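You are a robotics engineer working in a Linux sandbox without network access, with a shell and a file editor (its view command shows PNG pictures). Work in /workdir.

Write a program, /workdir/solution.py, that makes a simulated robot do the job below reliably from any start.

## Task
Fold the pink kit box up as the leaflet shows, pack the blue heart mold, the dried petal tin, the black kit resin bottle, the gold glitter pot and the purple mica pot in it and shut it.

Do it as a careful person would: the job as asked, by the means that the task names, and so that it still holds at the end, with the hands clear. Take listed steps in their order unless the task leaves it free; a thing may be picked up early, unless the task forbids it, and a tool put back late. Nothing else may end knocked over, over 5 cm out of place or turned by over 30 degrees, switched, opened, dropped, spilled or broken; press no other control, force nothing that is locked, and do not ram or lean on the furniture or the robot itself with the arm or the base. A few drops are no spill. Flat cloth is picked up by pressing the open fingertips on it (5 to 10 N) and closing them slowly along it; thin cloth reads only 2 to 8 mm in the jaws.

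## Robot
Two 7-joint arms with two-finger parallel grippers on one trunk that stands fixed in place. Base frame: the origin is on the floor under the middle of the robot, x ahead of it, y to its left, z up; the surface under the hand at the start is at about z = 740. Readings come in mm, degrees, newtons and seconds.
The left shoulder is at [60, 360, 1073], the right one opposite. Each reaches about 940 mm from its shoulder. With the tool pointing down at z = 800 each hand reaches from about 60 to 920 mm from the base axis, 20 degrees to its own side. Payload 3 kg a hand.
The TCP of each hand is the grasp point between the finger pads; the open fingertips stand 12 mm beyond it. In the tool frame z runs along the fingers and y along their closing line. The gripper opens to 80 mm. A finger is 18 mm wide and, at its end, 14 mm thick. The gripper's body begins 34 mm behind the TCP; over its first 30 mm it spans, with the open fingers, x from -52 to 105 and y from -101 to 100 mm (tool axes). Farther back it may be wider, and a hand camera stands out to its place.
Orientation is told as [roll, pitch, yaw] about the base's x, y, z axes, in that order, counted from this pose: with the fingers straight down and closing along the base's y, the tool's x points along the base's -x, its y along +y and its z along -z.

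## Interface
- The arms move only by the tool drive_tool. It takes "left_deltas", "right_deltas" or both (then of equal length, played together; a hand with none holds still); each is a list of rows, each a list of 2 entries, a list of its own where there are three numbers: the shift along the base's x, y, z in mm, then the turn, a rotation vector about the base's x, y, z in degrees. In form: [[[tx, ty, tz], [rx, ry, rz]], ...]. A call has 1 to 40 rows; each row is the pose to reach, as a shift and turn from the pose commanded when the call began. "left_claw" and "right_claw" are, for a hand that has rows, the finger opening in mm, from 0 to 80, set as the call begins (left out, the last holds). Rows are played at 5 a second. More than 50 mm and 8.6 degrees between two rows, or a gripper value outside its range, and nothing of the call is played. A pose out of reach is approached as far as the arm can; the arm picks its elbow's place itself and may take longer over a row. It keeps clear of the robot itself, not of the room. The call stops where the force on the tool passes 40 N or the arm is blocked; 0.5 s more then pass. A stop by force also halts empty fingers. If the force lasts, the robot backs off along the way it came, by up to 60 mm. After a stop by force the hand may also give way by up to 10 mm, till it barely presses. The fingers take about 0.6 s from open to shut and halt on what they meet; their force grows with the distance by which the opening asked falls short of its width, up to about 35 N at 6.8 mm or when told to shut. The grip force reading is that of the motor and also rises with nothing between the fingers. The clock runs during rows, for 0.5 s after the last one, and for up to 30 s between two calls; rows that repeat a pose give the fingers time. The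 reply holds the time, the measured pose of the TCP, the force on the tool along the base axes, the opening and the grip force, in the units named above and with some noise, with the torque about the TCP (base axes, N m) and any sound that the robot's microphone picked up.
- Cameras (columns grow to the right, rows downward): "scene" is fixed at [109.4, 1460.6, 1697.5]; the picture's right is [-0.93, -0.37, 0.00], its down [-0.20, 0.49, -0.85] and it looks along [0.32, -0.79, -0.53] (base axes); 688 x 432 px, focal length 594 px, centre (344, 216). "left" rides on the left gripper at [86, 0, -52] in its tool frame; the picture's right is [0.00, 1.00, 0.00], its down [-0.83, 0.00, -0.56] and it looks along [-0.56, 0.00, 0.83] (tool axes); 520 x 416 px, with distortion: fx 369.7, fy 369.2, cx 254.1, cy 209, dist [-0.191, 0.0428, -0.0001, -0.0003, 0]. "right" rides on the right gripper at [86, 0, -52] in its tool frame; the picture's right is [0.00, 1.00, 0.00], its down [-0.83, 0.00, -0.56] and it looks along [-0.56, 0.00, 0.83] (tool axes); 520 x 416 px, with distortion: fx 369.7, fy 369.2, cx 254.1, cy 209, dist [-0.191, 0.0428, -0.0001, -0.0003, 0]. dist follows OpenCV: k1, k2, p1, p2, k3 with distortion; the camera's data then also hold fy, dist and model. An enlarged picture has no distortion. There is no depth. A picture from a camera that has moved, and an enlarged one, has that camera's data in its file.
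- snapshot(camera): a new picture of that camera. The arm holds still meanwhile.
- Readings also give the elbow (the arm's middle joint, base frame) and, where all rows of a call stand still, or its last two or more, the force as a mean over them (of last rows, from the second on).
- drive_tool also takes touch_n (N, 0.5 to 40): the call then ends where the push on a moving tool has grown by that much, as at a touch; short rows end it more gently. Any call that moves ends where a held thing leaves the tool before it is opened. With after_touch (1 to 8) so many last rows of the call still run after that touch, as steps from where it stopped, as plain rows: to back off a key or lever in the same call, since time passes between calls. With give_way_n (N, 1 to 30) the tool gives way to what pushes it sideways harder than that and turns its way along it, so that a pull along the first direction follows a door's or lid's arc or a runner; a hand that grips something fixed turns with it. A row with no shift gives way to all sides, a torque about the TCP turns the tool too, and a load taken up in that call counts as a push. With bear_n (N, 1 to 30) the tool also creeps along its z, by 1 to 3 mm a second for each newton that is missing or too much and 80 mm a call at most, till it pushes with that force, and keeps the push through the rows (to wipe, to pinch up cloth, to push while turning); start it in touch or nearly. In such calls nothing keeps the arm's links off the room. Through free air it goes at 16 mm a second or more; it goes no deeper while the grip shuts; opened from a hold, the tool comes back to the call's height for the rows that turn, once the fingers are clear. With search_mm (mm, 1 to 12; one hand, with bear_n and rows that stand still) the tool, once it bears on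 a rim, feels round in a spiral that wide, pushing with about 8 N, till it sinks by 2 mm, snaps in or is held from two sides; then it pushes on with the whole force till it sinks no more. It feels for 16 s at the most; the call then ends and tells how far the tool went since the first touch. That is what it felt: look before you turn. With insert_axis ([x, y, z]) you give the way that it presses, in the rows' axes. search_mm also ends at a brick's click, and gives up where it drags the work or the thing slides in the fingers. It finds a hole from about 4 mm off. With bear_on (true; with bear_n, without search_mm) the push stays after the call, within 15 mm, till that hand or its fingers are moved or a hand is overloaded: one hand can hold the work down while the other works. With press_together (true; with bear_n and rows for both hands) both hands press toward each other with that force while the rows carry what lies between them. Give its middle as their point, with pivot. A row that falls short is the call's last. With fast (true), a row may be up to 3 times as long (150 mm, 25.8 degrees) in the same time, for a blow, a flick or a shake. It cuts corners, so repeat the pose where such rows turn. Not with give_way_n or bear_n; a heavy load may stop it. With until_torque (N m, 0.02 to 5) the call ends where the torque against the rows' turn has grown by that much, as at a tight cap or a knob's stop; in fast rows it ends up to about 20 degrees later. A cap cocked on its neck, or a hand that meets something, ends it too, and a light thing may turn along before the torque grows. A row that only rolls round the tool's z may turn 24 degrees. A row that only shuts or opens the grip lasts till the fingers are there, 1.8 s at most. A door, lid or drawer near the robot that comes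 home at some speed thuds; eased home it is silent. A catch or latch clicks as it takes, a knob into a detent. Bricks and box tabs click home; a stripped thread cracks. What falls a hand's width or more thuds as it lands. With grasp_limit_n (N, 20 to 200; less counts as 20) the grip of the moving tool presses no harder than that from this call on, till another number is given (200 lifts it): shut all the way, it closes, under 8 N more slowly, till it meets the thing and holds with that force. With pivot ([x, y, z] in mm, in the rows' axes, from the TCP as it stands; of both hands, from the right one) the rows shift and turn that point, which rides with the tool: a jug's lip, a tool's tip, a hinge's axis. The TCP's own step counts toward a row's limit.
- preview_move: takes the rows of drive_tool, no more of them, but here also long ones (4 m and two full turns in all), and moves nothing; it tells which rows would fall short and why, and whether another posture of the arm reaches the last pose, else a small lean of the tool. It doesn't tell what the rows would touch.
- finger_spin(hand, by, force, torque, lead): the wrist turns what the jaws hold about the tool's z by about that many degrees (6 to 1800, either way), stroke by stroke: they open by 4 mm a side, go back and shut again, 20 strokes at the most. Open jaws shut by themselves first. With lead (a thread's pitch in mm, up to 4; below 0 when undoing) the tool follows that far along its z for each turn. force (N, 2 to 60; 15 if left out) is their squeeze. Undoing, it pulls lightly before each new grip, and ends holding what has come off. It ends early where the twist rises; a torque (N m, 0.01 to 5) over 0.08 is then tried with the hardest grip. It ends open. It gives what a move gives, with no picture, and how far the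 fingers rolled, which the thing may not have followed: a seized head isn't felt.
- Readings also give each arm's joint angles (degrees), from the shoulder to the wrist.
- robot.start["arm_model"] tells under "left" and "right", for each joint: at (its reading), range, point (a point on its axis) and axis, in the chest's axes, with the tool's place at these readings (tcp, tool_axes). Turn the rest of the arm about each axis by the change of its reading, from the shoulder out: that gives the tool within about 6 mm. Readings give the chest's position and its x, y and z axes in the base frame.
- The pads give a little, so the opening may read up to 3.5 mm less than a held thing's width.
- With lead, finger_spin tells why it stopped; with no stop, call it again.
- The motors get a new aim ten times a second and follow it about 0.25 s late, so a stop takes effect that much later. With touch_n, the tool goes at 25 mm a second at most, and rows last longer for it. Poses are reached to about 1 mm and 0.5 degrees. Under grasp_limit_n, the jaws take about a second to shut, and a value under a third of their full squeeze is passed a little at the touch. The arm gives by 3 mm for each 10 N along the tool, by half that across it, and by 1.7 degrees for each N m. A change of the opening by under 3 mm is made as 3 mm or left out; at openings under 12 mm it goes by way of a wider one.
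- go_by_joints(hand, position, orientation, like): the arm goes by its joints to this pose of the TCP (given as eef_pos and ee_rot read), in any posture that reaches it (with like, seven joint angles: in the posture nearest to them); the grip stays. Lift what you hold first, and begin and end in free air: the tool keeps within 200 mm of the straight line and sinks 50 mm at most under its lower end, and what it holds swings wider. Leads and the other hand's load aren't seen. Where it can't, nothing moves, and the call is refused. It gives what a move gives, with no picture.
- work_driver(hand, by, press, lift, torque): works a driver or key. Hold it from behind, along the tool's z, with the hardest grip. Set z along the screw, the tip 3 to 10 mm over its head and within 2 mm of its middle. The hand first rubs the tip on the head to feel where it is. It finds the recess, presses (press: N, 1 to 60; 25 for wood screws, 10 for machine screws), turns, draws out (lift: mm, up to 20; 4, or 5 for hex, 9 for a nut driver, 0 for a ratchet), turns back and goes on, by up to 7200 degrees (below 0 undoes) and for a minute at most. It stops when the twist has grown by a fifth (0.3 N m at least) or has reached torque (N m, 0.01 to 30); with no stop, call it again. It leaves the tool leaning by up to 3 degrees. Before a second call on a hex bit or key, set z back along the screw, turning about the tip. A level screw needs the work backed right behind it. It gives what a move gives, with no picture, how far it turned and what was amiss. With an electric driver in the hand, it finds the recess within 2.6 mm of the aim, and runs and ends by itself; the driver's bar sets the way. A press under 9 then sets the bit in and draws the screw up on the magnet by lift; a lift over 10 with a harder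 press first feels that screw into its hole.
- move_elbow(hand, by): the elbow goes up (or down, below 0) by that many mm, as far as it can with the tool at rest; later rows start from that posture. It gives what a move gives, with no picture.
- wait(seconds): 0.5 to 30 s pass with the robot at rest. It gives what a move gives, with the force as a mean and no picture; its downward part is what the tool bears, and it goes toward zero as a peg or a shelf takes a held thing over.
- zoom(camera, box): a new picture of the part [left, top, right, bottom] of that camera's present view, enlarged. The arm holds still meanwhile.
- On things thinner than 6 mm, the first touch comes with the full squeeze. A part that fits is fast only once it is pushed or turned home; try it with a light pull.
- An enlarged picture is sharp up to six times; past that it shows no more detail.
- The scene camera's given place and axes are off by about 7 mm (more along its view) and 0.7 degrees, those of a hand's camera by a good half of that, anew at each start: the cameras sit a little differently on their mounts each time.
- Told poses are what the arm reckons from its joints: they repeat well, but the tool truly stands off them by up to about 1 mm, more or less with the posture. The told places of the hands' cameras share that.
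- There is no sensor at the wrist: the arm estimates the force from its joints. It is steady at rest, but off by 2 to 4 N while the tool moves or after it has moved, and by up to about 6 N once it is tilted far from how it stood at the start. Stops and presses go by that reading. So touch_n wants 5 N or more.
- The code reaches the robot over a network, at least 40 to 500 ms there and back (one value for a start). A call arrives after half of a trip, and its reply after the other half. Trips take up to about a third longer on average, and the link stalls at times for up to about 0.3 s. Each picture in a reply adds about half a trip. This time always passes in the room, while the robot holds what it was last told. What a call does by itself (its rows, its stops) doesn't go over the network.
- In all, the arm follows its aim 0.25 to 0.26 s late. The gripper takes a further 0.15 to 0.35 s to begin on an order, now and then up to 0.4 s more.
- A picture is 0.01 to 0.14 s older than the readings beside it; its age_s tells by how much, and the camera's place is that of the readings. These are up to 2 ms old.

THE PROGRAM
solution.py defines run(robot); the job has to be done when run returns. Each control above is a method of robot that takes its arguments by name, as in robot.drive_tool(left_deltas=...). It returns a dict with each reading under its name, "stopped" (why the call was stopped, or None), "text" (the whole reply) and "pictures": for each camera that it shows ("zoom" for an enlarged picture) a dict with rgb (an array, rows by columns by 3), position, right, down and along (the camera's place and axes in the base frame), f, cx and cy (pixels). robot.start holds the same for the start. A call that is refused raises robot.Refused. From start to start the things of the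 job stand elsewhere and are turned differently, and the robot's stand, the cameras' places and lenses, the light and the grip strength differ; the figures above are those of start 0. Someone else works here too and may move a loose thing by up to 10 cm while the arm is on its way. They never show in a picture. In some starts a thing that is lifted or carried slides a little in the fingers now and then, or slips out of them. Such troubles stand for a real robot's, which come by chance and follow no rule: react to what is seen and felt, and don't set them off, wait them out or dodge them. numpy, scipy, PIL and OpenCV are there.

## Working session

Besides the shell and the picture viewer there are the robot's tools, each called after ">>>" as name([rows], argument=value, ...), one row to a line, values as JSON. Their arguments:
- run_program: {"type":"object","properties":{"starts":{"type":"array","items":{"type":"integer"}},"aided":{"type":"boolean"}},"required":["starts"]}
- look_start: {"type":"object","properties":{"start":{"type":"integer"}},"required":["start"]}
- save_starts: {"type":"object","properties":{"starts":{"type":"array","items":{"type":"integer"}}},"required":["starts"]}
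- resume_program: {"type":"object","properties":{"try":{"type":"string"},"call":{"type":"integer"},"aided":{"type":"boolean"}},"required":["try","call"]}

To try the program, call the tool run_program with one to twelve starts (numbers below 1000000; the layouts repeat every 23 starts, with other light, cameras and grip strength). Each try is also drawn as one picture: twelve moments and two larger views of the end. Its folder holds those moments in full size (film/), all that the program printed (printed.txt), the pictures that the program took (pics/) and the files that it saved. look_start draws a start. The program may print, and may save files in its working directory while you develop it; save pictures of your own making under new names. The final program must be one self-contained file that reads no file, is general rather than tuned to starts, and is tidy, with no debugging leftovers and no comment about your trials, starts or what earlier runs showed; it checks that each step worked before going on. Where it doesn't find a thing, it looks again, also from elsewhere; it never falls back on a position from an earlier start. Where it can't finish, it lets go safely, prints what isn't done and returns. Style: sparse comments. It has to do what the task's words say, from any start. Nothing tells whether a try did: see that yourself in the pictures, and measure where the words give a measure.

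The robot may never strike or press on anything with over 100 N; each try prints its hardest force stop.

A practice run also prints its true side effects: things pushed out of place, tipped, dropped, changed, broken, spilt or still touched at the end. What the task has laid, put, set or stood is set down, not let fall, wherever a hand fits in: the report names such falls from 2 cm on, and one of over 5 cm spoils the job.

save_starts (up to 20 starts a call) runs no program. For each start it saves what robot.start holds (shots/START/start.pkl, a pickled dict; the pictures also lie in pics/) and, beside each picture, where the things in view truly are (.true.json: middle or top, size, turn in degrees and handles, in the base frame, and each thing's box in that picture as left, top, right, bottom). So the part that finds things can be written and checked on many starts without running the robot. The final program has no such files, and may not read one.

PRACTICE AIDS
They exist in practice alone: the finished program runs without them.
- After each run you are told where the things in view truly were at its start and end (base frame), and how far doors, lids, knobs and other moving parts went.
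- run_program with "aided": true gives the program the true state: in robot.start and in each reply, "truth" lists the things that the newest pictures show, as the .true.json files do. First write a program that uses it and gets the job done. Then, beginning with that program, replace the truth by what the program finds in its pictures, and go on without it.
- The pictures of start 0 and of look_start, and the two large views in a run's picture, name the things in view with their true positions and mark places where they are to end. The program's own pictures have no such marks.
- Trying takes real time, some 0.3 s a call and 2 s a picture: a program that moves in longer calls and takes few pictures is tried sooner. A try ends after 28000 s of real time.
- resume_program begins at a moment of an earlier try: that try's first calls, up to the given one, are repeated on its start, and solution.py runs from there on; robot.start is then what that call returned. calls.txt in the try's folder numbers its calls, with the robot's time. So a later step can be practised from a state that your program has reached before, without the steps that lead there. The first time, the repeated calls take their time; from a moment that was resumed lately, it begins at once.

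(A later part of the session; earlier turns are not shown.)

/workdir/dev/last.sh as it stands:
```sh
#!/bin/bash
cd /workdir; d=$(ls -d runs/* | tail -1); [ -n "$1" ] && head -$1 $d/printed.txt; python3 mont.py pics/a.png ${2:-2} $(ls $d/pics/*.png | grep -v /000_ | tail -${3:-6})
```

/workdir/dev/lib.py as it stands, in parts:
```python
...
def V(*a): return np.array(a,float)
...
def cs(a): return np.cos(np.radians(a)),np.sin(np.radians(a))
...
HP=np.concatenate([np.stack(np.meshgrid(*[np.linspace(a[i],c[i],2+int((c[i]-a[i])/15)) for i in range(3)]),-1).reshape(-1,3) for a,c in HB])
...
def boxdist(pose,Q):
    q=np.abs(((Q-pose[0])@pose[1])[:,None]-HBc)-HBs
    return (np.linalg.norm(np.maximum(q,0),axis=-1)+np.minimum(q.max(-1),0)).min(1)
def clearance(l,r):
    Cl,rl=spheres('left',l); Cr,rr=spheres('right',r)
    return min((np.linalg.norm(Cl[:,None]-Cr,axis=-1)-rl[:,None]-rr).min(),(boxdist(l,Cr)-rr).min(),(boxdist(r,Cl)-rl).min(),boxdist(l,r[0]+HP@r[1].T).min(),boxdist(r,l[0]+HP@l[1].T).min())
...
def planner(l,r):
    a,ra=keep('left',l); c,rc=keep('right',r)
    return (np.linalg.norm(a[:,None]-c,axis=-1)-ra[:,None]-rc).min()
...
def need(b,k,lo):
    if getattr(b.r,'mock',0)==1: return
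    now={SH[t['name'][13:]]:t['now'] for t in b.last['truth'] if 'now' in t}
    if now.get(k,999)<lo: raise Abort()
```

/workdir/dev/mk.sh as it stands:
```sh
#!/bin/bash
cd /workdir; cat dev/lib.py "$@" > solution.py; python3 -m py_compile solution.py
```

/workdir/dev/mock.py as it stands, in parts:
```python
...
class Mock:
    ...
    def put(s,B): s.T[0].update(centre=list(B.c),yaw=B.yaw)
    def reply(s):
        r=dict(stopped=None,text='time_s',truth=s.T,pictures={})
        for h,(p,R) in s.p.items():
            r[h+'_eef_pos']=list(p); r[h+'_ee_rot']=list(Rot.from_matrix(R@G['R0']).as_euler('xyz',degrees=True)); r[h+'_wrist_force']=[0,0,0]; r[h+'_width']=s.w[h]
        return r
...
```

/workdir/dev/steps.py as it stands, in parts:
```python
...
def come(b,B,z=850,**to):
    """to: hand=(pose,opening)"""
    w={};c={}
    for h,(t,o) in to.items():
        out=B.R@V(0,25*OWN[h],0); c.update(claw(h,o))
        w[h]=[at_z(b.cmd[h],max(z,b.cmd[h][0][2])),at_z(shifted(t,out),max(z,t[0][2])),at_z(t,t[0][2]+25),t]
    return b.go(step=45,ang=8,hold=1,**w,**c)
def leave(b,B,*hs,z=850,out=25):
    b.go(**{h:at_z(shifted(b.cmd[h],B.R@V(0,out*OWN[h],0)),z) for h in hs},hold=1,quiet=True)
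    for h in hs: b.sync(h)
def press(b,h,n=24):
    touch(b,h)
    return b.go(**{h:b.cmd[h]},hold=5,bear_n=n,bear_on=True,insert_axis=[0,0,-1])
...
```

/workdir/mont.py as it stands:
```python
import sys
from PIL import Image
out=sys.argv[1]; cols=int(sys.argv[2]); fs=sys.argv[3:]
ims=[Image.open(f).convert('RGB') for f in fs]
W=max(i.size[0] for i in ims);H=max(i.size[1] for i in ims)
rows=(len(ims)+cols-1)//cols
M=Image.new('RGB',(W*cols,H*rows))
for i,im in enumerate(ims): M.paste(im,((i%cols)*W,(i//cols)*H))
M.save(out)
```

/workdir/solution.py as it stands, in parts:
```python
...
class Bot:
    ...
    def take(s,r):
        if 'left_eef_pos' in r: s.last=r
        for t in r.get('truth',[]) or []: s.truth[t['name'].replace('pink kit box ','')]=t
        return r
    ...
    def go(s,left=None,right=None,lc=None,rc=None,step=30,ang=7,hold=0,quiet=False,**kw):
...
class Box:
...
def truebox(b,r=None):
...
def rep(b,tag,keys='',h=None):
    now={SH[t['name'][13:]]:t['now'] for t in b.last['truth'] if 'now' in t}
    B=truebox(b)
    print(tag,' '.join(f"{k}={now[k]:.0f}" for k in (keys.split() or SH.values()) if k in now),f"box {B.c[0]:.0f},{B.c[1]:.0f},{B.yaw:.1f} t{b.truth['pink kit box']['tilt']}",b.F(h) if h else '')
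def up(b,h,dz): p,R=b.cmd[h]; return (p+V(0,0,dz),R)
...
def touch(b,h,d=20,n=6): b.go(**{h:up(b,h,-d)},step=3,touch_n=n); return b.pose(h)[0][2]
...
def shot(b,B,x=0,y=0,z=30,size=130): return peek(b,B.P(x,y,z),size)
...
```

>>> run_program(starts=[1], aided=true)

```text
start 1: the program ran to its end; ended at 145 s after 53 calls; force stops 0; side effects: none; picture: runs/017_start1/film.png
truly, at the start (base frame, mm): pink kit box middle [666.0, 219.0, 741.0], turned -22.0 degrees; blue heart mold middle [776.0, -189.0, 757.0], turned -96.0 degrees; pink kit box inside top [667.0, 221.0, 743.0], turned -22.0 degrees; dried petal tin middle [646.0, -187.0, 757.0], turned -88.0 degrees; black kit resin bottle middle [772.0, -104.0, 758.0], turned -87.0 degrees; gold glitter pot middle [682.0, -102.0, 759.0], turned -81.0 degrees; purple mica pot middle [597.0, -107.0, 759.0], turned -99.0 degrees; kit goods board middle [687.0, -145.0, 744.0], turned -91.0 degrees; pink kit box front wall middle [623.0, 114.0, 741.0], turned to -0.0 degrees (shut 90.0, open 0.0); pink kit box left side middle [557.0, 264.0, 741.0], turned to 0.0 degrees (shut 90.0, open 0.0); pink kit box wall top middle [612.0, 87.0, 741.0], turned to -0.0 degrees (shut 90.0, open 0.0); pink kit box left front ear middle [514.0, 160.0, 741.0], turned to -0.0 degrees (shut 90.0, open 0.0); pink kit box right side middle [776.0, 174.0, 741.0], turned to 0.0 degrees (shut 90.0, open 0.0); pink kit box inner wall middle [601.0, 59.0, 741.0], turned to -0.0 degrees (shut 90.0, open 0.0); pink kit box back wall middle [709.0, 324.0, 741.0], turned to -0.0 degrees (shut 90.0, open 0.0); pink kit box right front ear middle [733.0, 70.0, 741.0], turned to -0.0 degrees (shut 90.0, open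 0.0)
truly, at the end (base frame, mm): pink kit box middle [591.0, 213.0, 742.0], turned -5.0 degrees; blue heart mold middle [776.0, -189.0, 757.0], turned -96.0 degrees; pink kit box inside top [591.0, 215.0, 743.0], turned -5.0 degrees; black kit resin bottle middle [772.0, -104.0, 758.0], turned -87.0 degrees; gold glitter pot middle [682.0, -102.0, 759.0], turned -81.0 degrees; purple mica pot middle [597.0, -107.0, 759.0], turned -99.0 degrees; pink kit box left front ear middle [510.0, 135.0, 777.0], turned to 87.8 degrees (shut 90.0, open 0.0); pink kit box lid middle [609.0, 434.0, 741.0], turned to 0.0 degrees (shut 90.0, open 0.0); pink kit box back wall middle [600.0, 326.0, 742.0], turned to -0.0 degrees (shut 90.0, open 0.0); pink kit box left back ear middle [524.0, 304.0, 777.0], turned to 86.5 degrees (shut 90.0, open 0.0); pink kit box front wall middle [582.0, 101.0, 742.0], turned to -0.0 degrees (shut 90.0, open 0.0); pink kit box right back ear middle [672.0, 290.0, 777.0], turned to 90.7 degrees (shut 90.0, open 0.0); pink kit box wall top middle [580.0, 71.0, 742.0], turned to 0.3 degrees (shut 90.0, open 0.0); pink kit box left side middle [490.0, 222.0, 766.0], turned to 67.8 degrees (shut 90.0, open 0.0); pink kit box inner wall middle [578.0, 41.0, 742.0], turned to 0.0 degrees (shut 90.0, open 0.0); pink kit box left lid wing middle [502.0, 446.0, 742.0], turned to 0.1 degrees (shut 90.0, open 0.0)
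truly, parts that move: pink kit box front wall turns from 90 (shut) to 0 (open) degrees: -0 at the start, -0 to 0.2 on the way, -0 at the end; pink kit box left side turns from 90 (shut) to 0 (open) degrees: 0 at the start, 0 to 135.3 on the way, 67.8 at the end; pink kit box wall top turns from 90 (shut) to 0 (open) degrees: -0 at the start, -0 to 0.3 on the way, 0.3 at the end; pink kit box left front ear turns from 90 (shut) to 0 (open) degrees: -0 at the start, -1.6 to 159.8 on the way, 87.8 at the end; pink kit box right side turns from 90 (shut) to 0 (open) degrees: 0 at the start, 0 to 134.3 on the way, 68.7 at the end; pink kit box inner wall turns from 90 (shut) to 0 (open) degrees: -0 at the start, -0 to -0 on the way, 0 at the end; pink kit box back wall turns from 90 (shut) to 0 (open) degrees: -0 at the start, -0.5 to 0.1 on the way, -0 at the end; pink kit box right front ear turns from 90 (shut) to 0 (open) degrees: -0 at the start, -0.3 to 161.6 on the way, 89.5 at the end
z0 3.1 90 LS=88 RS=0 box 670,220,-22.9 t0 [-3.1  3.   3.2]
over LS=135 RS=0 LF=-2 RF=0 LB=-2 box 670,220,-22.8 t0 [-4.1  1.4  5.5]
rest LS=71 RS=0 LF=-1 RF=0 LB=-1 box 670,220,-22.8 t0 [-0.1  0.   0.8]
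2.7
slid LS=90 box 597,215,-8.0 t0 [ 0.   0.3 -0.9]
z0 2.9 90 LS=71 RS=80 box 597,217,-6.9 t0 [ 7.3  1.8 13.1]
over LS=71 RS=134 LF=-1 RF=-0 RB=-0 box 597,217,-6.8 t0 [1.5 1.1 5.1]
rest LS=71 RS=70 LF=-1 RF=-0 RB=-0 box 597,217,-6.9 t0 [-2.6 -1.  -0.5]
ear mid LS=71 RS=66 LF=-1 RF=-0 RB=151 box 590,215,-4.0 t0 [-0.1  1.7 -0.7]
ear end LS=71 RS=75 LF=-1 RF=-0 RB=165 box 590,215,-4.1 t0 [ 1.3  0.1 -0.6]
ear rest LS=70 RS=65 LF=-1 RF=-0 RB=91 box 590,215,-4.1 t0 [-0.4 -1.  -0.6]
ear mid LS=66 RS=65 LF=-1 RF=-0 LB=138 box 592,216,-4.4 t0 [ 0.9 -0.2 -1.1]
ear end LS=91 RS=65 LF=-1 RF=-0 LB=157 box 592,216,-4.4 t0 [-3.6  0.7 -0.8]
ear rest LS=71 RS=65 LF=-1 RF=-0 LB=87 box 592,216,-4.4 t0 [-0.2  0.2  0.1]
   ?? clearance 114 row 4/17 planner 117 reach 714 ['come:182', 'ear:222', 'ears:234']
ear mid LS=71 RS=64 RF=141 LB=87 RB=91 box 591,212,-4.8 t0 [-1.6  1.2  0.5]
ear end LS=71 RS=84 RF=159 LB=87 RB=91 box 591,212,-4.8 t0 [ 1.6 -1.9  0.8]
ear rest LS=71 RS=69 RF=90 LB=86 RB=91 box 591,212,-4.8 t0 [-0.1  1.1 -0.2]
ear mid LS=67 RS=69 LF=143 LB=86 RB=91 box 591,212,-4.7 t0 [0.8 0.5 1.1]
ear end LS=84 RS=69 LF=160 LB=86 RB=91 box 592,212,-4.7 t0 [-0.3 -1.   1.1]
ear rest LS=68 RS=69 LF=88 LB=86 RB=91 box 592,212,-4.7 t0 [ 0.1 -1.5 -1.3]
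```

```bash
cd /workdir; dev/last.sh "" 3 5; tail -3 runs/017_start1/calls.txt
```

```text
51 142.5 s drive_tool
52 144.3 s drive_tool
53 144.6 s zoom
```

View /workdir/pics/a.png

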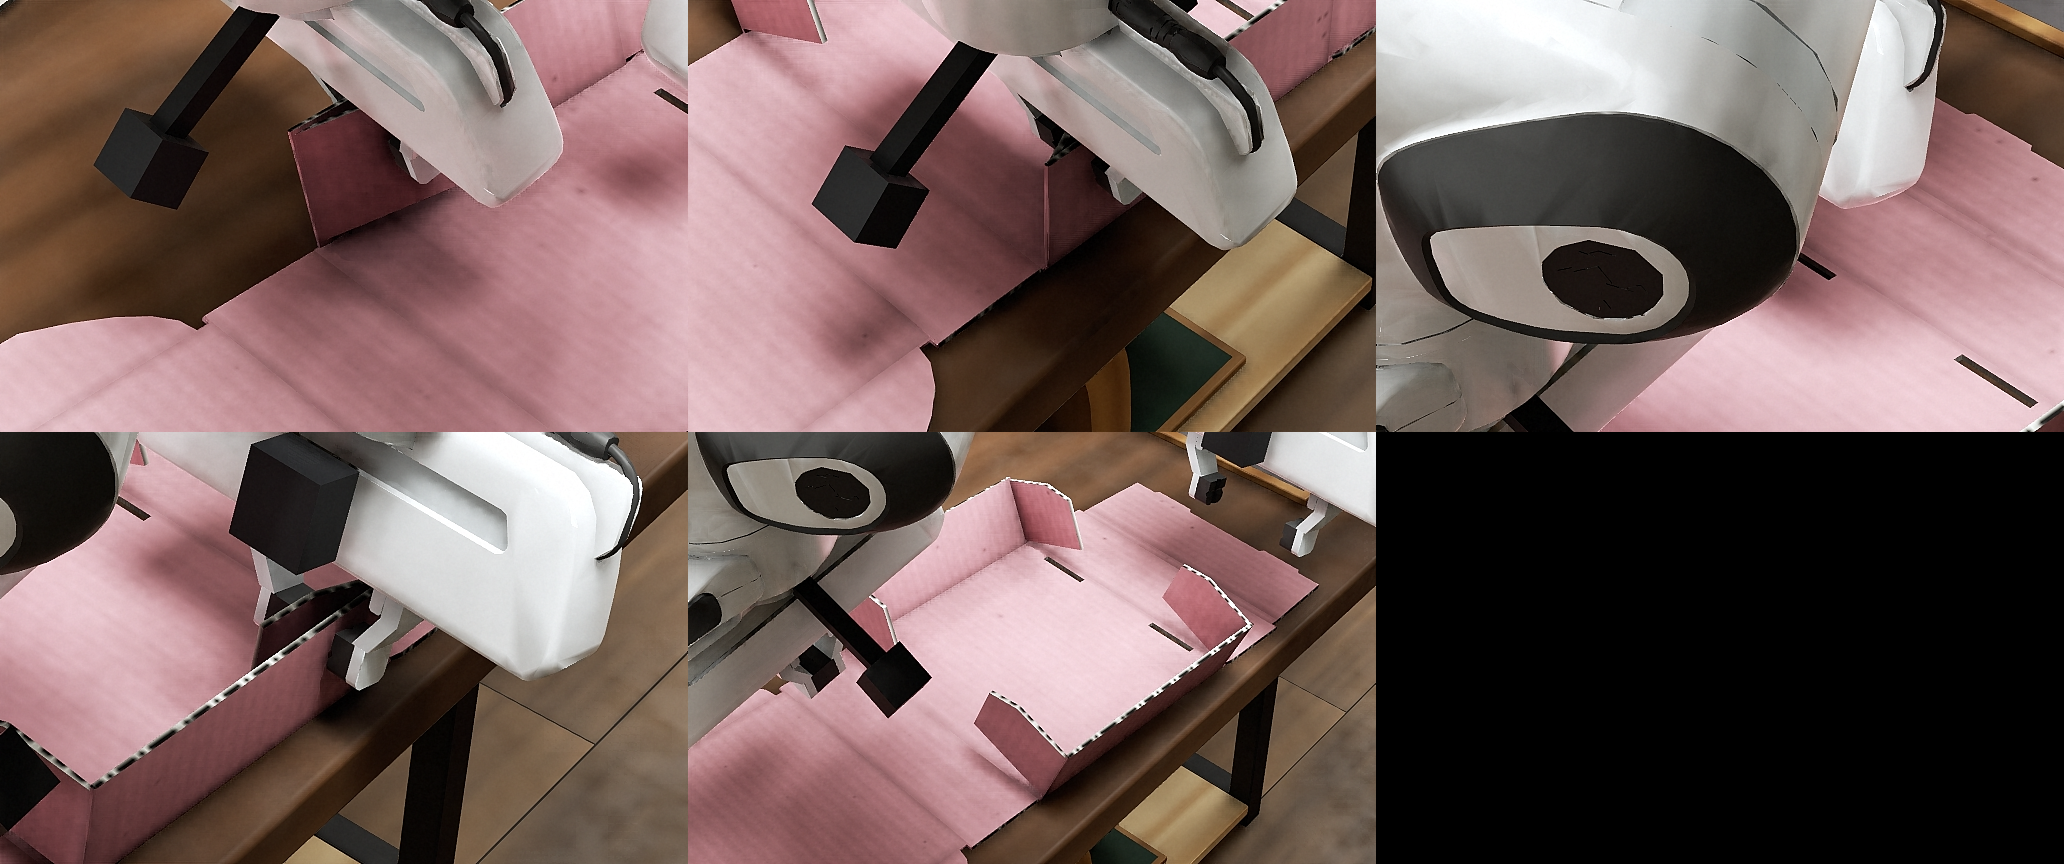

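```bash
cd /workdir; cat >> dev/steps.py <<'E'
def front(b,x=-48):
    B=truebox(b); w='right'
    H=lambda y,z,o=0: B.H(x,y-13.3-o/2,z)     # y: outer face of the inner finger
    come(b,B,left=(B.H(12,60,12,0,0,15),0),right=(H(-160,13),0))
    press(b,'left')
    z0=touch(b,w)-H(-160,3)[0][2]
    B=truebox(b)
    b.go(right=[up(b,w,8),H(-208,11+z0),H(-208,4+z0)],step=15,hold=1)
    b.go(right=[H(y,z+z0) for y,z in ((-207,1.5),(-205,-.5),(-195.5,-.5),(-194.5,10),(-192,20),(-187,30),(-180,38))],step=3,hold=1)
    K='FW WT IW LS RS LF RF'
    rep(b,'lift',K,w)
    for pts,o in ((((-168,45),(-150,50)),0),(((-130,55),(-110,60)),0),(((-80,62),),30),(((-60,62),),50),(((-42,62),),70),(((-42,45),),70),(((-42,25),),70)):
        b.go(right=[H(y,z,o) for y,z in pts],rc=o,step=6,hold=1)
        rep(b,f'at {pts[-1]}',K,w)
        if pts[-1] in ((-110,60),(-42,62),(-42,25)): shot(b,B,0,-80,size=130)
    b.go(right=B.H(x,-83,24),rc=0,step=2,hold=4)
    rep(b,f'pinch {b.last["right_width"]}',K,w)
    b.go(rc=50,hold=4)
    rep(b,'open',K,w)
    leave(b,B,'left','right',out=0,z=870)
    rep(b,'free')
    shot(b,B,0,-60,size=130)
E
cat > dev/e2.py <<'E'
def main(b):
    front(b)
E
dev/mk.sh dev/steps.py dev/e2.py; cat > dev/e2m.py <<'E'
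def main(b):
    b.r.put(Box((595,215),-8)); b.take(b.r.reply())
    front(b)
E
cp solution.py /tmp/s.py; dev/mk.sh dev/steps.py dev/e2m.py; python3 dev/mock.py 1; cp /tmp/s.py solution.py
```

```text
1    ?? clearance 6 row 2/4 planner 8 reach 584 ['front:248', 'main:260', 'run:167']
1    ?? clearance 6 row 2/3 planner 3 reach 592 ['front:248', 'main:260', 'run:167']
1    ?? clearance 3 row 2/3 planner -0 reach 598 ['front:248', 'main:260', 'run:167']
1    ?? clearance 5 row 0/4 planner 5 reach 600 ['front:248', 'main:260', 'run:167']
1    ?? clearance -4 row 2/5 planner 10 reach 603 ['front:248', 'main:260', 'run:167']
1    ?? clearance -4 row 0/8 planner 3 reach 609 ['front:251', 'main:260', 'run:167']
1    ?? clearance -4 row 0/5 planner 3 reach 609 ['front:253', 'main:260', 'run:167']
1    ?? clearance -4 row 0/5 planner 5 reach 606 ['leave:184', 'front:255', 'main:260']
```

>>> resume_program(try="017_start1", call=53, aided=true)

```text
start 1: the program ran to its end; ended at 184 s after 21 calls; force stops 0; side effects: none; picture: runs/018_start1/film.png
truly, at the start (base frame, mm): pink kit box middle [666.0, 219.0, 741.0], turned -22.0 degrees; blue heart mold middle [776.0, -189.0, 757.0], turned -96.0 degrees; pink kit box inside top [667.0, 221.0, 743.0], turned -22.0 degrees; dried petal tin middle [646.0, -187.0, 757.0], turned -88.0 degrees; black kit resin bottle middle [772.0, -104.0, 758.0], turned -87.0 degrees; gold glitter pot middle [682.0, -102.0, 759.0], turned -81.0 degrees; purple mica pot middle [597.0, -107.0, 759.0], turned -99.0 degrees; kit goods board middle [687.0, -145.0, 744.0], turned -91.0 degrees; pink kit box front wall middle [623.0, 114.0, 741.0], turned to -0.0 degrees (shut 90.0, open 0.0); pink kit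 box left side middle [557.0, 264.0, 741.0], turned to 0.0 degrees (shut 90.0, open 0.0); pink kit box wall top middle [612.0, 87.0, 741.0], turned to -0.0 degrees (shut 90.0, open 0.0); pink kit box left front ear middle [514.0, 160.0, 741.0], turned to -0.0 degrees (shut 90.0, open 0.0); pink kit box right side middle [776.0, 174.0, 741.0], turned to 0.0 degrees (shut 90.0, open 0.0); pink kit box inner wall middle [601.0, 59.0, 741.0], turned to -0.0 degrees (shut 90.0, open 0.0); pink kit box back wall middle [709.0, 324.0, 741.0], turned to -0.0 degrees (shut 90.0, open 0.0); pink kit box right front ear middle [733.0, 70.0, 741.0], turned to -0.0 degrees (shut 90.0, open 0.0)
truly, at the end (base frame, mm): pink kit box middle [589.0, 215.0, 741.0], turned -6.0 degrees; blue heart mold middle [776.0, -189.0, 757.0], turned -96.0 degrees; pink kit box inside top [589.0, 217.0, 743.0], turned -6.0 degrees; dried petal tin middle [646.0, -187.0, 757.0], turned -88.0 degrees; black kit resin bottle middle [772.0, -104.0, 758.0], turned -87.0 degrees; gold glitter pot middle [682.0, -102.0, 759.0], turned -81.0 degrees; purple mica pot middle [597.0, -107.0, 759.0], turned -99.0 degrees; pink kit box left front ear middle [505.0, 139.0, 777.0], turned to 88.0 degrees (shut 90.0, open 0.0); pink kit box right back ear middle [670.0, 290.0, 776.0], turned to 90.8 degrees (shut 90.0, open 0.0); pink kit box left back ear middle [523.0, 308.0, 777.0], turned to 86.0 degrees (shut 90.0, open 0.0); pink kit box back wall middle [601.0, 328.0, 742.0], turned to 0.0 degrees (shut 90.0, open 0.0); pink kit box front wall middle [577.0, 102.0, 742.0], turned to 0.4 degrees (shut 90.0, open 0.0); pink kit box right side middle [689.0, 205.0, 767.0], turned to 70.3 degrees (shut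 90.0, open 0.0); pink kit box wall top middle [574.0, 73.0, 742.0], turned to 0.2 degrees (shut 90.0, open 0.0); pink kit box left side middle [487.0, 226.0, 766.0], turned to 66.7 degrees (shut 90.0, open 0.0); pink kit box right front ear middle [653.0, 124.0, 776.0], turned to 89.3 degrees (shut 90.0, open 0.0)
truly, parts that move: pink kit box front wall turns from 90 (shut) to 0 (open) degrees: -0 at the start, -0 to 0.4 on the way, 0.4 at the end; pink kit box left side turns from 90 (shut) to 0 (open) degrees: 0 at the start, 0 to 135.3 on the way, 66.7 at the end; pink kit box wall top turns from 90 (shut) to 0 (open) degrees: -0 at the start, -0 to 0.3 on the way, 0.2 at the end; pink kit box left front ear turns from 90 (shut) to 0 (open) degrees: -0 at the start, -1.6 to 159.8 on the way, 88 at the end; pink kit box right side turns from 90 (shut) to 0 (open) degrees: 0 at the start, 0 to 134.3 on the way, 70.3 at the end; pink kit box inner wall turns from 90 (shut) to 0 (open) degrees: -0 at the start, -0 to -0 on the way, 0 at the end; pink kit box back wall turns from 90 (shut) to 0 (open) degrees: -0 at the start, -0.5 to 0.2 on the way, 0 at the end; pink kit box right front ear turns from 90 (shut) to 0 (open) degrees: -0 at the start, -0.3 to 161.6 on the way, 89.3 at the end
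lift FW=0 WT=0 IW=0 LS=71 RS=70 LF=87 box 590,213,-5.2 t0 [ 0.   0.5 -1.6]
at (-150, 50) FW=0 WT=0 IW=0 LS=71 RS=70 LF=87 box 590,213,-5.2 t0 [ 0.1 -0.2  0.3]
at (-110, 60) FW=0 WT=0 IW=0 LS=71 RS=70 LF=87 box 591,213,-5.2 t0 [-1.3  1.   2.6]
   ?? clearance 7 row 2/4 planner 7 reach 580 ['front:248', 'main:259', 'run:167']
   !! right hand out of reach, approached as far as the arm can: row 2 (row 2: the arm would meet the other arm; short by 4.0 mm and 0.0 degrees)
at (-80, 62) FW=0 WT=0 IW=0 LS=71 RS=70 LF=87 box 591,213,-5.2 t0 [0.3 0.8 1.4]
   ?? clearance 7 row 2/3 planner 2 reach 588 ['front:248', 'main:259', 'run:167']
   !! right hand out of reach, approached as far as the arm can: row 1 (row 1: the arm would meet the other arm; short by 4.0 mm and 0.0 degrees)
   !! off ['right'] [array([ -2.8, -18.8,  -2.8])]
at (-60, 62) FW=0 WT=0 IW=0 LS=71 RS=70 LF=96 box 591,213,-5.2 t0 [-0.4  1.1  0.8]
   ?? clearance 2 row 4/6 planner -1 reach 594 ['front:248', 'main:259', 'run:167']
   !! right hand out of reach, approached as far as the arm can: row 1 (row 1: the arm would meet the other arm; short by 5.0 mm and 0.0 degrees)
   !! off ['right'] [array([ -3.2, -26.4,  -2.3])]
at (-42, 62) FW=0 WT=0 IW=0 RS=70 LF=107 RF=89 box 591,213,-5.2 t0 [-0.4  1.7  1. ]
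   ?? clearance 6 row 6/7 planner 10 reach 596 ['front:248', 'main:259', 'run:167']
at (-42, 45) FW=0 WT=0 IW=0 LS=71 RS=70 LF=131 box 591,213,-5.2 t0 [ 0.7 -1.3  1. ]
   ?? clearance -3 row 2/5 planner 10 reach 598 ['front:248', 'main:259', 'run:167']
at (-42, 25) FW=0 WT=0 IW=0 LS=71 RS=70 LF=137 box 591,213,-5.2 t0 [-0.4 -0.7  0.5]
   ?? clearance -3 row 0/8 planner 3 reach 604 ['front:251', 'main:259', 'run:167']
   !! right hand out of reach, approached as far as the arm can: row 3 (row 3: the arm would meet the other arm; short by 4.0 mm and 0.0 degrees)
pinch 0.0 FW=0 WT=0 IW=0 LS=71 RS=70 LF=110 box 591,214,-5.2 t0 [ 0.4 -0.2  1.3]
   ?? clearance -2 row 0/5 planner 3 reach 604 ['front:253', 'main:259', 'run:167']
open FW=0 WT=0 IW=0 LS=71 RS=70 LF=130 box 591,214,-5.2 t0 [ 0.6 -0.8  1. ]
   ?? clearance -4 row 0/5 planner 5 reach 601 ['leave:184', 'front:255', 'main:259']
free LS=67 RS=70 LF=88 RF=89 LB=86 RB=91 FW=0 WT=0 BW=0 box 589,215,-6.0 t0
```

```bash
cd /workdir; cat > t7.py <<'E'
import runpy,numpy as np
globals().update(runpy.run_path('dev/lib.py'))
from scipy.optimize import differential_evolution
B=Box((595,215),-8)
Q=[]
for a in (68,90):
    for s in (1,-1):
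        c,sn=cs(a); top=V(91.5+52*c,0,1.5+52*sn); n=V(-sn,0,c)
        for y in np.arange(-83,84,12): Q.append(B.P(s*top[0],y,top[2]))
        for t in np.arange(0,61,8):
            p=top+n*t-V(c,0,sn)*max(0,t-41)*.5; Q.append(B.P(s*p[0],83,p[2]))
Q=np.array(Q)
def score(q,x,lean,full=False):
    L=B.H(q[0],q[1],5,q[2],q[3],q[4])
    P=[B.H(x,y,z,0,lean[0],lean[1]) for y,z in ((-90,62),(-90,25),(-83,24))]
    hp=(L[0]+HP@L[1].T); low=hp[HP[:,2]<-33][:,2].min()-743
    v=[min(clearance(L,r) for r in P),min(planner(L,r) for r in P)-8,boxdist(L,Q).min()+8,low+2]
    return v if full else -min(v)
for x,lean in ((-15,(0,0)),(-15,(0,-10)),(-15,(-10,-15))):
    s=differential_evolution(score,[(-50,50),(30,68),(-200,30),(-35,35),(-10,35)],args=(x,lean),maxiter=25,popsize=8,seed=0,polish=False)
    print(x,lean,s.x,np.array(score(s.x,x,lean,True)))
E
python3 t7.py
```

```text
-15 (0, 0) [ -12.8   67.3 -146.4   13.4   19.1] [14.3 14.5 16.8 15.3]
-15 (0, -10) [  -7.5   65.9 -151.6    9.3   20.4] [18.2 18.5 17.8 17.3]
-15 (-10, -15) [  -6.8   64.9 -155.1   10.5   18.3] [26.7 19.9 18.8 20.2]
```

```bash
cd /workdir; python3 - <<'E'
s=open('t7.py').read()
s=s.replace("(30,68)","(20,45)").replace("((-15,(0,0)),(-15,(0,-10)),(-15,(-10,-15)))","((-15,(-10,-15)),(-15,(-20,-15)),(-15,(0,-25)),(-35,(0,-15)))")
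open('t7.py','w').write(s)
E
python3 t7.py
```

```text
-15 (-10, -15) [-27.   35.3   9.8  34.6  10.6] [15.1 17.4 14.6 19.6]
-15 (-20, -15) [   3.1   44.5 -148.3    9.9   23.3] [31.2 31.9 13.8 13.9]
-15 (0, -25) [  17.9   41.7 -144.7    3.7   20.2] [37.2 17.2 13.1 17.2]
-35 (0, -15) [-12.6  30.1   9.6  29.3  14.9] [13.1 17.  13.1 17.7]
```

```bash
cd /workdir; python3 - <<'E'
s=open('dev/steps.py').read()
s=s[:s.index('def front')]+'''def front(b,x=-12):
    B=truebox(b); w='right'
    H=lambda y,z,o=0,l=0: B.H(x,y,z,0,0,-l,(0,13.3+o/2))     # outer lower edge of the inner finger
    come(b,B,left=(B.H(18,38,14,-145,4,20),0),right=(H(-160,13),0))
    press(b,'left')
    z0=touch(b,w)-H(-160,3)[0][2]
    B=truebox(b)
    b.go(right=[up(b,w,8),H(-208,11+z0),H(-208,4+z0)],step=15,hold=1)
    b.go(right=[H(y,z+z0) for y,z in ((-205,1.5),(-202,-.5),(-192.5,-.5),(-191.5,10),(-189,20),(-185,30),(-178,38))],step=3,hold=1)
    K='FW WT IW LS RS LF RF'
    rep(b,'lift',K,w)
    need(b,'FW',8)
    for pts,o,l in ((((-168,45),(-150,50)),0,5),(((-130,55),(-110,60)),0,15),(((-80,64),),20,25),(((-60,64),),40,25),(((-40,62),),55,25),(((-40,42),),55,25)):
        b.go(right=[H(y,z,o,l) for y,z in pts],rc=o,step=6,hold=1)
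        rep(b,f'at {pts[-1]}',K,w)
        if pts[-1] in ((-110,60),(-40,62),(-40,42)): shot(b,B,0,-80,size=130)
    leave(b,B,'left',out=80,z=870)
    rep(b,'left off',K,w)
    b.go(right=H(-42,24,55,0),step=4,ang=3,hold=1)
    rep(b,'down',K,w)
    b.go(right=B.H(x,-83,24),rc=0,step=2,hold=4)
    rep(b,f'pinch {b.last["right_width"]}',K,w)
    shot(b,B,0,-80,size=130)
    b.go(rc=50,hold=4)
    rep(b,'open',K,w)
    leave(b,B,'right',out=0,z=870)
    rep(b,'free')
    shot(b,B,0,-60,size=130)
'''
open('dev/steps.py','w').write(s)
E
dev/mk.sh dev/steps.py dev/e2m.py; python3 dev/mock.py 1; dev/mk.sh dev/steps.py dev/e2.py
```

```text
(no output)
```

>>> resume_program(try="017_start1", call=53, aided=true)

```text
start 1: the program ran to its end; ended at 164 s after 6 calls; force stops 0; side effects: kit box is still touched; kit box inner is still touched; picture: runs/019_start1/film.png
truly, at the start (base frame, mm): pink kit box middle [666.0, 219.0, 741.0], turned -22.0 degrees; blue heart mold middle [776.0, -189.0, 757.0], turned -96.0 degrees; pink kit box inside top [667.0, 221.0, 743.0], turned -22.0 degrees; dried petal tin middle [646.0, -187.0, 757.0], turned -88.0 degrees; black kit resin bottle middle [772.0, -104.0, 758.0], turned -87.0 degrees; gold glitter pot middle [682.0, -102.0, 759.0], turned -81.0 degrees; purple mica pot middle [597.0, -107.0, 759.0], turned -99.0 degrees; kit goods board middle [687.0, -145.0, 744.0], turned -91.0 degrees; pink kit box front wall middle [623.0, 114.0, 741.0], turned to -0.0 degrees (shut 90.0, open 0.0); pink kit box left side middle [557.0, 264.0, 741.0], turned to 0.0 degrees (shut 90.0, open 0.0); pink kit box wall top middle [612.0, 87.0, 741.0], turned to -0.0 degrees (shut 90.0, open 0.0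); pink kit box left front ear middle [514.0, 160.0, 741.0], turned to -0.0 degrees (shut 90.0, open 0.0); pink kit box right side middle [776.0, 174.0, 741.0], turned to 0.0 degrees (shut 90.0, open 0.0); pink kit box inner wall middle [601.0, 59.0, 741.0], turned to -0.0 degrees (shut 90.0, open 0.0); pink kit box back wall middle [709.0, 324.0, 741.0], turned to -0.0 degrees (shut 90.0, open 0.0); pink kit box right front ear middle [733.0, 70.0, 741.0], turned to -0.0 degrees (shut 90.0, open 0.0)
truly, at the end (base frame, mm): pink kit box middle [593.0, 215.0, 741.0], turned -5.0 degrees; blue heart mold middle [776.0, -189.0, 757.0], turned -96.0 degrees; pink kit box inside top [593.0, 217.0, 743.0], turned -5.0 degrees; gold glitter pot middle [682.0, -102.0, 759.0], turned -81.0 degrees; purple mica pot middle [597.0, -107.0, 759.0], turned -99.0 degrees; pink kit box inner wall middle [579.0, 50.0, 764.0], turned to 15.0 degrees (shut 90.0, open 0.0); pink kit box right back ear middle [673.0, 292.0, 777.0], turned to 90.7 degrees (shut 90.0, open 0.0); pink kit box wall top middle [581.0, 73.0, 746.0], turned to 22.9 degrees (shut 90.0, open 0.0); pink kit box back wall middle [602.0, 328.0, 741.0], turned to 0.1 degrees (shut 90.0, open 0.0); pink kit box right side middle [693.0, 207.0, 766.0], turned to 68.7 degrees (shut 90.0, open 0.0); pink kit box front wall middle [583.0, 102.0, 743.0], turned to 2.8 degrees (shut 90.0, open 0.0); pink kit box left back ear middle [525.0, 306.0, 777.0], turned to 86.5 degrees (shut 90.0, open 0.0); pink kit box left side middle [491.0, 223.0, 766.0], turned to 67.8 degrees (shut 90.0, open 0.0); pink kit box left front ear middle [512.0, 137.0, 777.0], turned to 87.8 degrees (shut 90.0, open 0.0); pink kit box right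 front ear middle [659.0, 126.0, 777.0], turned to 89.4 degrees (shut 90.0, open 0.0); pink kit box lid middle [610.0, 436.0, 742.0], turned to -0.1 degrees (shut 90.0, open 0.0)
truly, parts that move: pink kit box front wall turns from 90 (shut) to 0 (open) degrees: -0 at the start, -0 to 2.9 on the way, 2.8 at the end; pink kit box left side turns from 90 (shut) to 0 (open) degrees: 0 at the start, 0 to 67.8 on the way, 67.8 at the end; pink kit box wall top turns from 90 (shut) to 0 (open) degrees: -0 at the start, -0 to 22.9 on the way, 22.9 at the end; pink kit box left front ear turns from 90 (shut) to 0 (open) degrees: -0 at the start, -0 to 87.8 on the way, 87.8 at the end; pink kit box right side turns from 90 (shut) to 0 (open) degrees: 0 at the start, 0 to 68.7 on the way, 68.7 at the end; pink kit box inner wall turns from 90 (shut) to 0 (open) degrees: -0 at the start, -0 to 15 on the way, 15 at the end; pink kit box back wall turns from 90 (shut) to 0 (open) degrees: -0 at the start, -0 to 0.1 on the way, 0.1 at the end; pink kit box right front ear turns from 90 (shut) to 0 (open) degrees: -0 at the start, -0 to 89.4 on the way, 89.4 at the end
lift FW=3 WT=23 IW=15 LS=68 RS=69 LF=88 RF=89 box 593,215,-4.7 t0 [-0.2 -9.9  2.9]
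abort l:[615.3 254.6 757.2] [  14.1  -14.  -150.6] F[-5.7  2.8 24.7] w0.0 r:[565.2  20.1 791.3] [-0.2 -0.1 -5. ] F[-0.2 -9.9  2.9] w0.0
```

```bash
cd /workdir; sed -i "s/need(b,'FW',8)/need(b,'WT',8)/" dev/steps.py; dev/mk.sh dev/steps.py dev/e2.py
```

```text
(no output)
```

>>> resume_program(try="017_start1", call=53, aided=true)

```text
start 1: the program ran to its end; ended at 194 s after 23 calls; force stops 0; side effects: none; picture: runs/020_start1/film.png
truly, at the start (base frame, mm): pink kit box middle [666.0, 219.0, 741.0], turned -22.0 degrees; blue heart mold middle [776.0, -189.0, 757.0], turned -96.0 degrees; pink kit box inside top [667.0, 221.0, 743.0], turned -22.0 degrees; dried petal tin middle [646.0, -187.0, 757.0], turned -88.0 degrees; black kit resin bottle middle [772.0, -104.0, 758.0], turned -87.0 degrees; gold glitter pot middle [682.0, -102.0, 759.0], turned -81.0 degrees; purple mica pot middle [597.0, -107.0, 759.0], turned -99.0 degrees; kit goods board middle [687.0, -145.0, 744.0], turned -91.0 degrees; pink kit box front wall middle [623.0, 114.0, 741.0], turned to -0.0 degrees (shut 90.0, open 0.0); pink kit box left side middle [557.0, 264.0, 741.0], turned to 0.0 degrees (shut 90.0, open 0.0); pink kit box wall top middle [612.0, 87.0, 741.0], turned to -0.0 degrees (shut 90.0, open 0.0); pink kit box left front ear middle [514.0, 160.0, 741.0], turned to -0.0 degrees (shut 90.0, open 0.0); pink kit box right side middle [776.0, 174.0, 741.0], turned to 0.0 degrees (shut 90.0, open 0.0); pink kit box inner wall middle [601.0, 59.0, 741.0], turned to -0.0 degrees (shut 90.0, open 0.0); pink kit box back wall middle [709.0, 324.0, 741.0], turned to -0.0 degrees (shut 90.0, open 0.0); pink kit box right front ear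 middle [733.0, 70.0, 741.0], turned to -0.0 degrees (shut 90.0, open 0.0)
truly, at the end (base frame, mm): pink kit box middle [596.0, 236.0, 742.0], turned -5.0 degrees; blue heart mold middle [776.0, -189.0, 757.0], turned -96.0 degrees; pink kit box inside top [596.0, 238.0, 743.0], turned -5.0 degrees; dried petal tin middle [646.0, -187.0, 757.0], turned -88.0 degrees; black kit resin bottle middle [772.0, -104.0, 758.0], turned -87.0 degrees; gold glitter pot middle [682.0, -102.0, 759.0], turned -81.0 degrees; purple mica pot middle [597.0, -107.0, 759.0], turned -99.0 degrees; pink kit box inner wall middle [583.0, 101.0, 778.0], turned to 3.4 degrees (shut 90.0, open 0.0); pink kit box right back ear middle [678.0, 311.0, 777.0], turned to 90.5 degrees (shut 90.0, open 0.0); pink kit box left front ear middle [514.0, 159.0, 777.0], turned to 87.7 degrees (shut 90.0, open 0.0); pink kit box back wall middle [607.0, 349.0, 742.0], turned to -0.0 degrees (shut 90.0, open 0.0); pink kit box left back ear middle [530.0, 328.0, 777.0], turned to 86.2 degrees (shut 90.0, open 0.0); pink kit box wall top middle [583.0, 97.0, 749.0], turned to 89.8 degrees (shut 90.0, open 0.0); pink kit box front wall middle [585.0, 123.0, 744.0], turned to 4.6 degrees (shut 90.0, open 0.0); pink kit box right front ear middle [662.0, 146.0, 777.0], turned to 89.3 degrees (shut 90.0, open 0.0); pink kit box right side middle [697.0, 226.0, 766.0], turned to 68.1 degrees (shut 90.0, open 0.0)
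truly, parts that move: pink kit box front wall turns from 90 (shut) to 0 (open) degrees: -0 at the start, -0.1 to 16.7 on the way, 4.6 at the end; pink kit box left side turns from 90 (shut) to 0 (open) degrees: 0 at the start, 0 to 67.8 on the way, 67.5 at the end; pink kit box wall top turns from 90 (shut) to 0 (open) degrees: -0 at the start, -0 to 157.5 on the way, 89.8 at the end; pink kit box left front ear turns from 90 (shut) to 0 (open) degrees: -0 at the start, -0 to 98.1 on the way, 87.7 at the end; pink kit box right side turns from 90 (shut) to 0 (open) degrees: 0 at the start, 0 to 68.7 on the way, 68.1 at the end; pink kit box inner wall turns from 90 (shut) to 0 (open) degrees: -0 at the start, -0 to 15.3 on the way, 3.4 at the end; pink kit box back wall turns from 90 (shut) to 0 (open) degrees: -0 at the start, -0.3 to 0.1 on the way, -0 at the end; pink kit box right front ear turns from 90 (shut) to 0 (open) degrees: -0 at the start, -0 to 98.2 on the way, 89.3 at the end
lift FW=1 WT=25 IW=15 LS=68 RS=69 LF=88 RF=89 box 592,215,-4.8 t0 [ -1.4 -10.1   2.4]
at (-150, 50) FW=0 WT=65 IW=14 LS=68 RS=69 LF=88 RF=89 box 592,215,-4.8 t0 [ 0.2 -2.2  3.5]
at (-110, 60) FW=17 WT=94 IW=13 LS=68 RS=69 LF=88 RF=89 box 592,215,-4.8 t0 [-1.6 -3.3  1.6]
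at (-80, 64) FW=9 WT=108 IW=10 LS=68 RS=69 LF=88 RF=89 box 592,215,-4.9 t0 [-0.6 -1.2  2.7]
at (-60, 64) FW=3 WT=118 IW=10 LS=68 RS=69 LF=88 RF=89 box 592,215,-4.9 t0 [-0.4  0.1  2.9]
at (-40, 62) FW=4 WT=132 IW=10 LS=68 RS=69 LF=88 RF=89 box 592,215,-4.9 t0 [ 0.3 -0.6  1.9]
at (-40, 42) FW=-0 WT=158 IW=10 LS=68 RS=69 LF=98 RF=98 box 592,215,-4.9 t0 [0.8 3.9 6.8]
left off FW=-0 WT=157 IW=10 LS=68 RS=69 LF=98 RF=98 box 592,215,-4.8 t0 [-0.2  2.2  7.4]
down FW=2 WT=140 IW=6 LS=68 RS=68 LF=88 RF=90 box 592,211,-4.9 t0 [-0.5 -0.3  1.7]
pinch 11.9 FW=0 WT=141 IW=3 LS=68 RS=68 LF=88 RF=90 box 596,229,-5.3 t0 [-0.9 -2.3  8.6]
open FW=1 WT=114 IW=4 LS=68 RS=68 LF=88 RF=89 box 596,233,-5.2 t0 [-0.1 -0.2  1.8]
free LS=68 RS=68 LF=88 RF=89 LB=86 RB=90 FW=5 WT=90 IW=3 BW=-0 LID=0 RW=0 box 596,236,-5.3 t0
```

```bash
cd /workdir; dev/last.sh "" 3 5
```

```text
(no output)
```

View /workdir/pics/a.png

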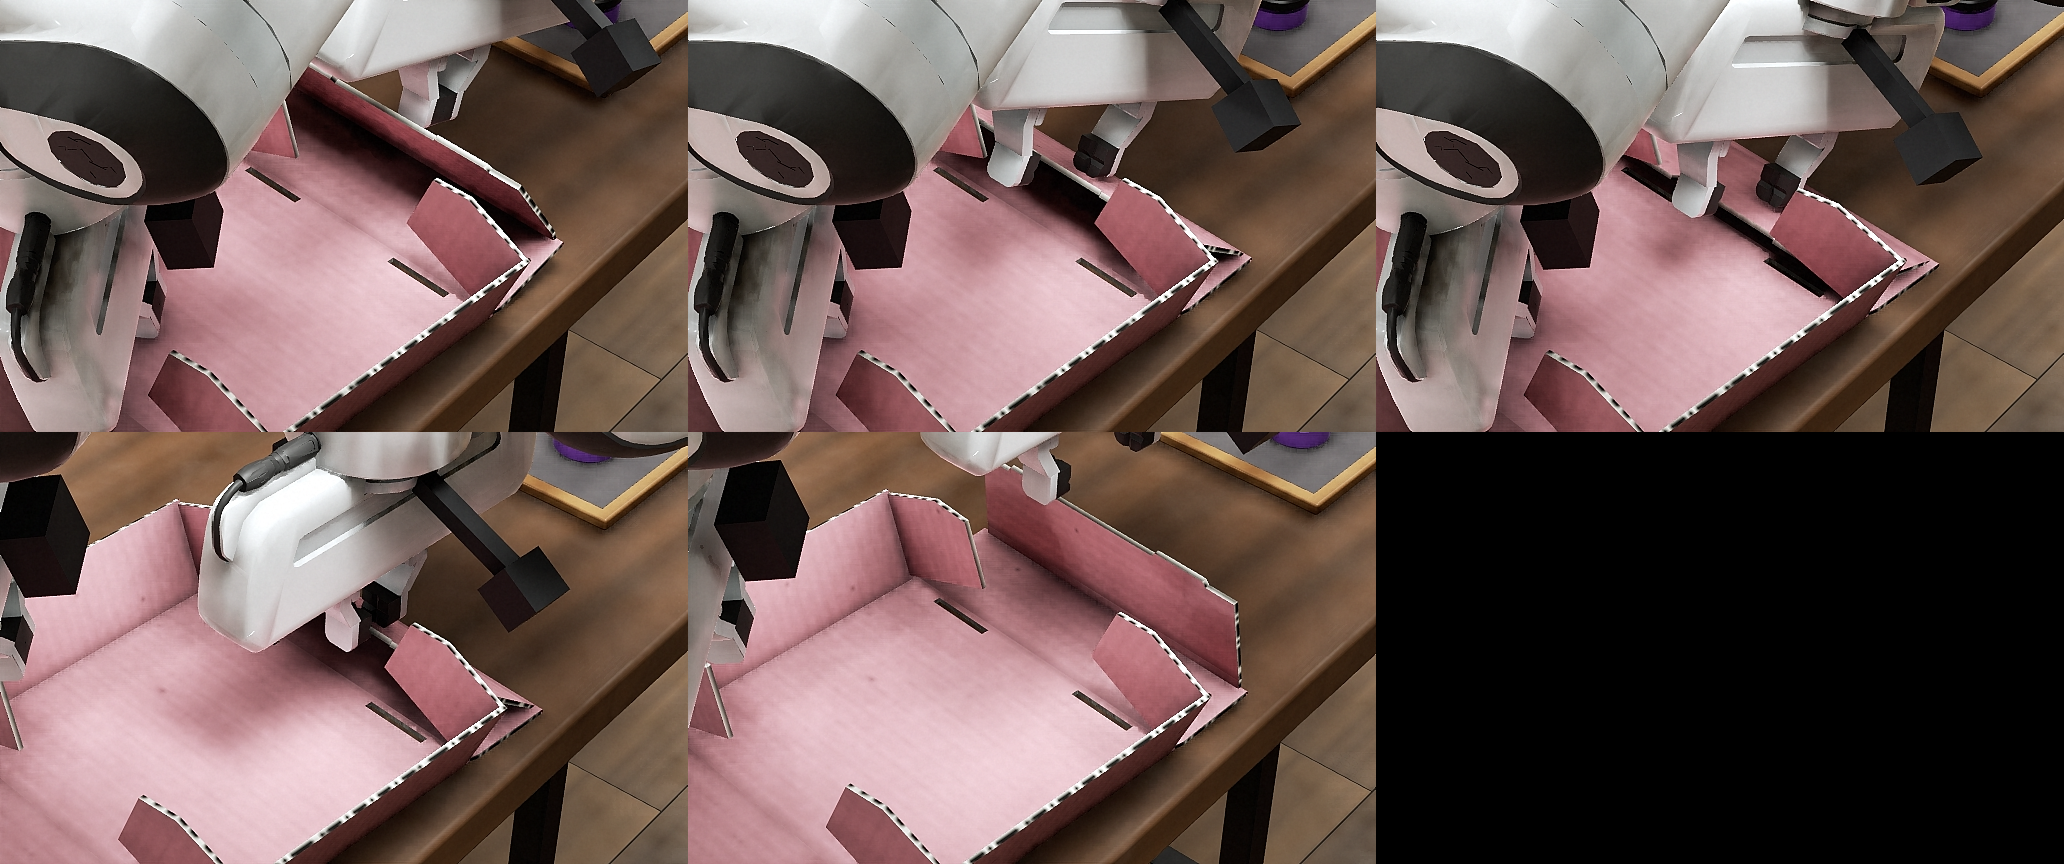

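```bash
cd /workdir
cat > dev/e2.py <<'E'
K='FW WT IW LS RS LF RF'
def raise_front(b,x=-12):
    B=truebox(b); w='right'
    G=lambda a,l=0,dz=0: B.H(x,-86.5-53*cs(a)[0],1.5+53*cs(a)[1]+32+dz,0,0,-l)
    come(b,B,left=(B.H(18,38,14,-145,4,20),0),right=(G(3),60))
    press(b,'left')
    b.go(rc=0,hold=3); rep(b,f'pinched {b.last["right_width"]}',K,w)
    b.go(right=[G(a,a/6) for a in (15,30,45,60,75,90,100)],step=5,hold=1); rep(b,'raised',K,w)
    shot(b,B,0,-80,size=130)
    b.go(rc=70,hold=3); rep(b,'rest',K,w)
    b.go(right=[up(b,w,45)]); rep(b,'rest',K,w)
def roll(b,x=-12):
    B=truebox(b); w='right'
    H=lambda y,z,o=0,l=0: B.H(x,y,z,0,0,-l,(0,13.3+o/2))     # outer lower edge of the inner finger
    b.go(right=[H(-175,130,0,20),H(-160,62,0,20)],rc=0)
    for pts,o,l in ((((-130,62),(-100,62)),0,25),(((-80,64),),20,25),(((-60,64),),40,25),(((-40,62),),55,25),(((-40,42),),55,25)):
        b.go(right=[H(y,z,o,l) for y,z in pts],rc=o,step=6,hold=1)
        rep(b,f'at {pts[-1]}',K,w)
        if pts[-1] in ((-80,64),(-40,62),(-40,42)): shot(b,B,0,-80,size=130)
    leave(b,B,'left',out=80,z=870)
    rep(b,'left off',K,w)
    b.go(right=H(-42,24,55,0),step=4,ang=3,hold=1)
    rep(b,'down',K,w)
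    b.go(right=B.H(x,-83,24),rc=0,step=2,hold=4)
    rep(b,f'pinch {b.last["right_width"]}',K,w)
    shot(b,B,0,-80,size=130)
    b.go(rc=50,hold=4)
    rep(b,'open',K,w)
    leave(b,B,'right',out=0,z=870)
    rep(b,'free')
    shot(b,B,0,-60,size=130)
def main(b):
    raise_front(b); roll(b)
E
dev/mk.sh dev/steps.py dev/e2.py; tail -1 runs/020_start1/calls.txt
```

```text
76 193.4 s zoom
```

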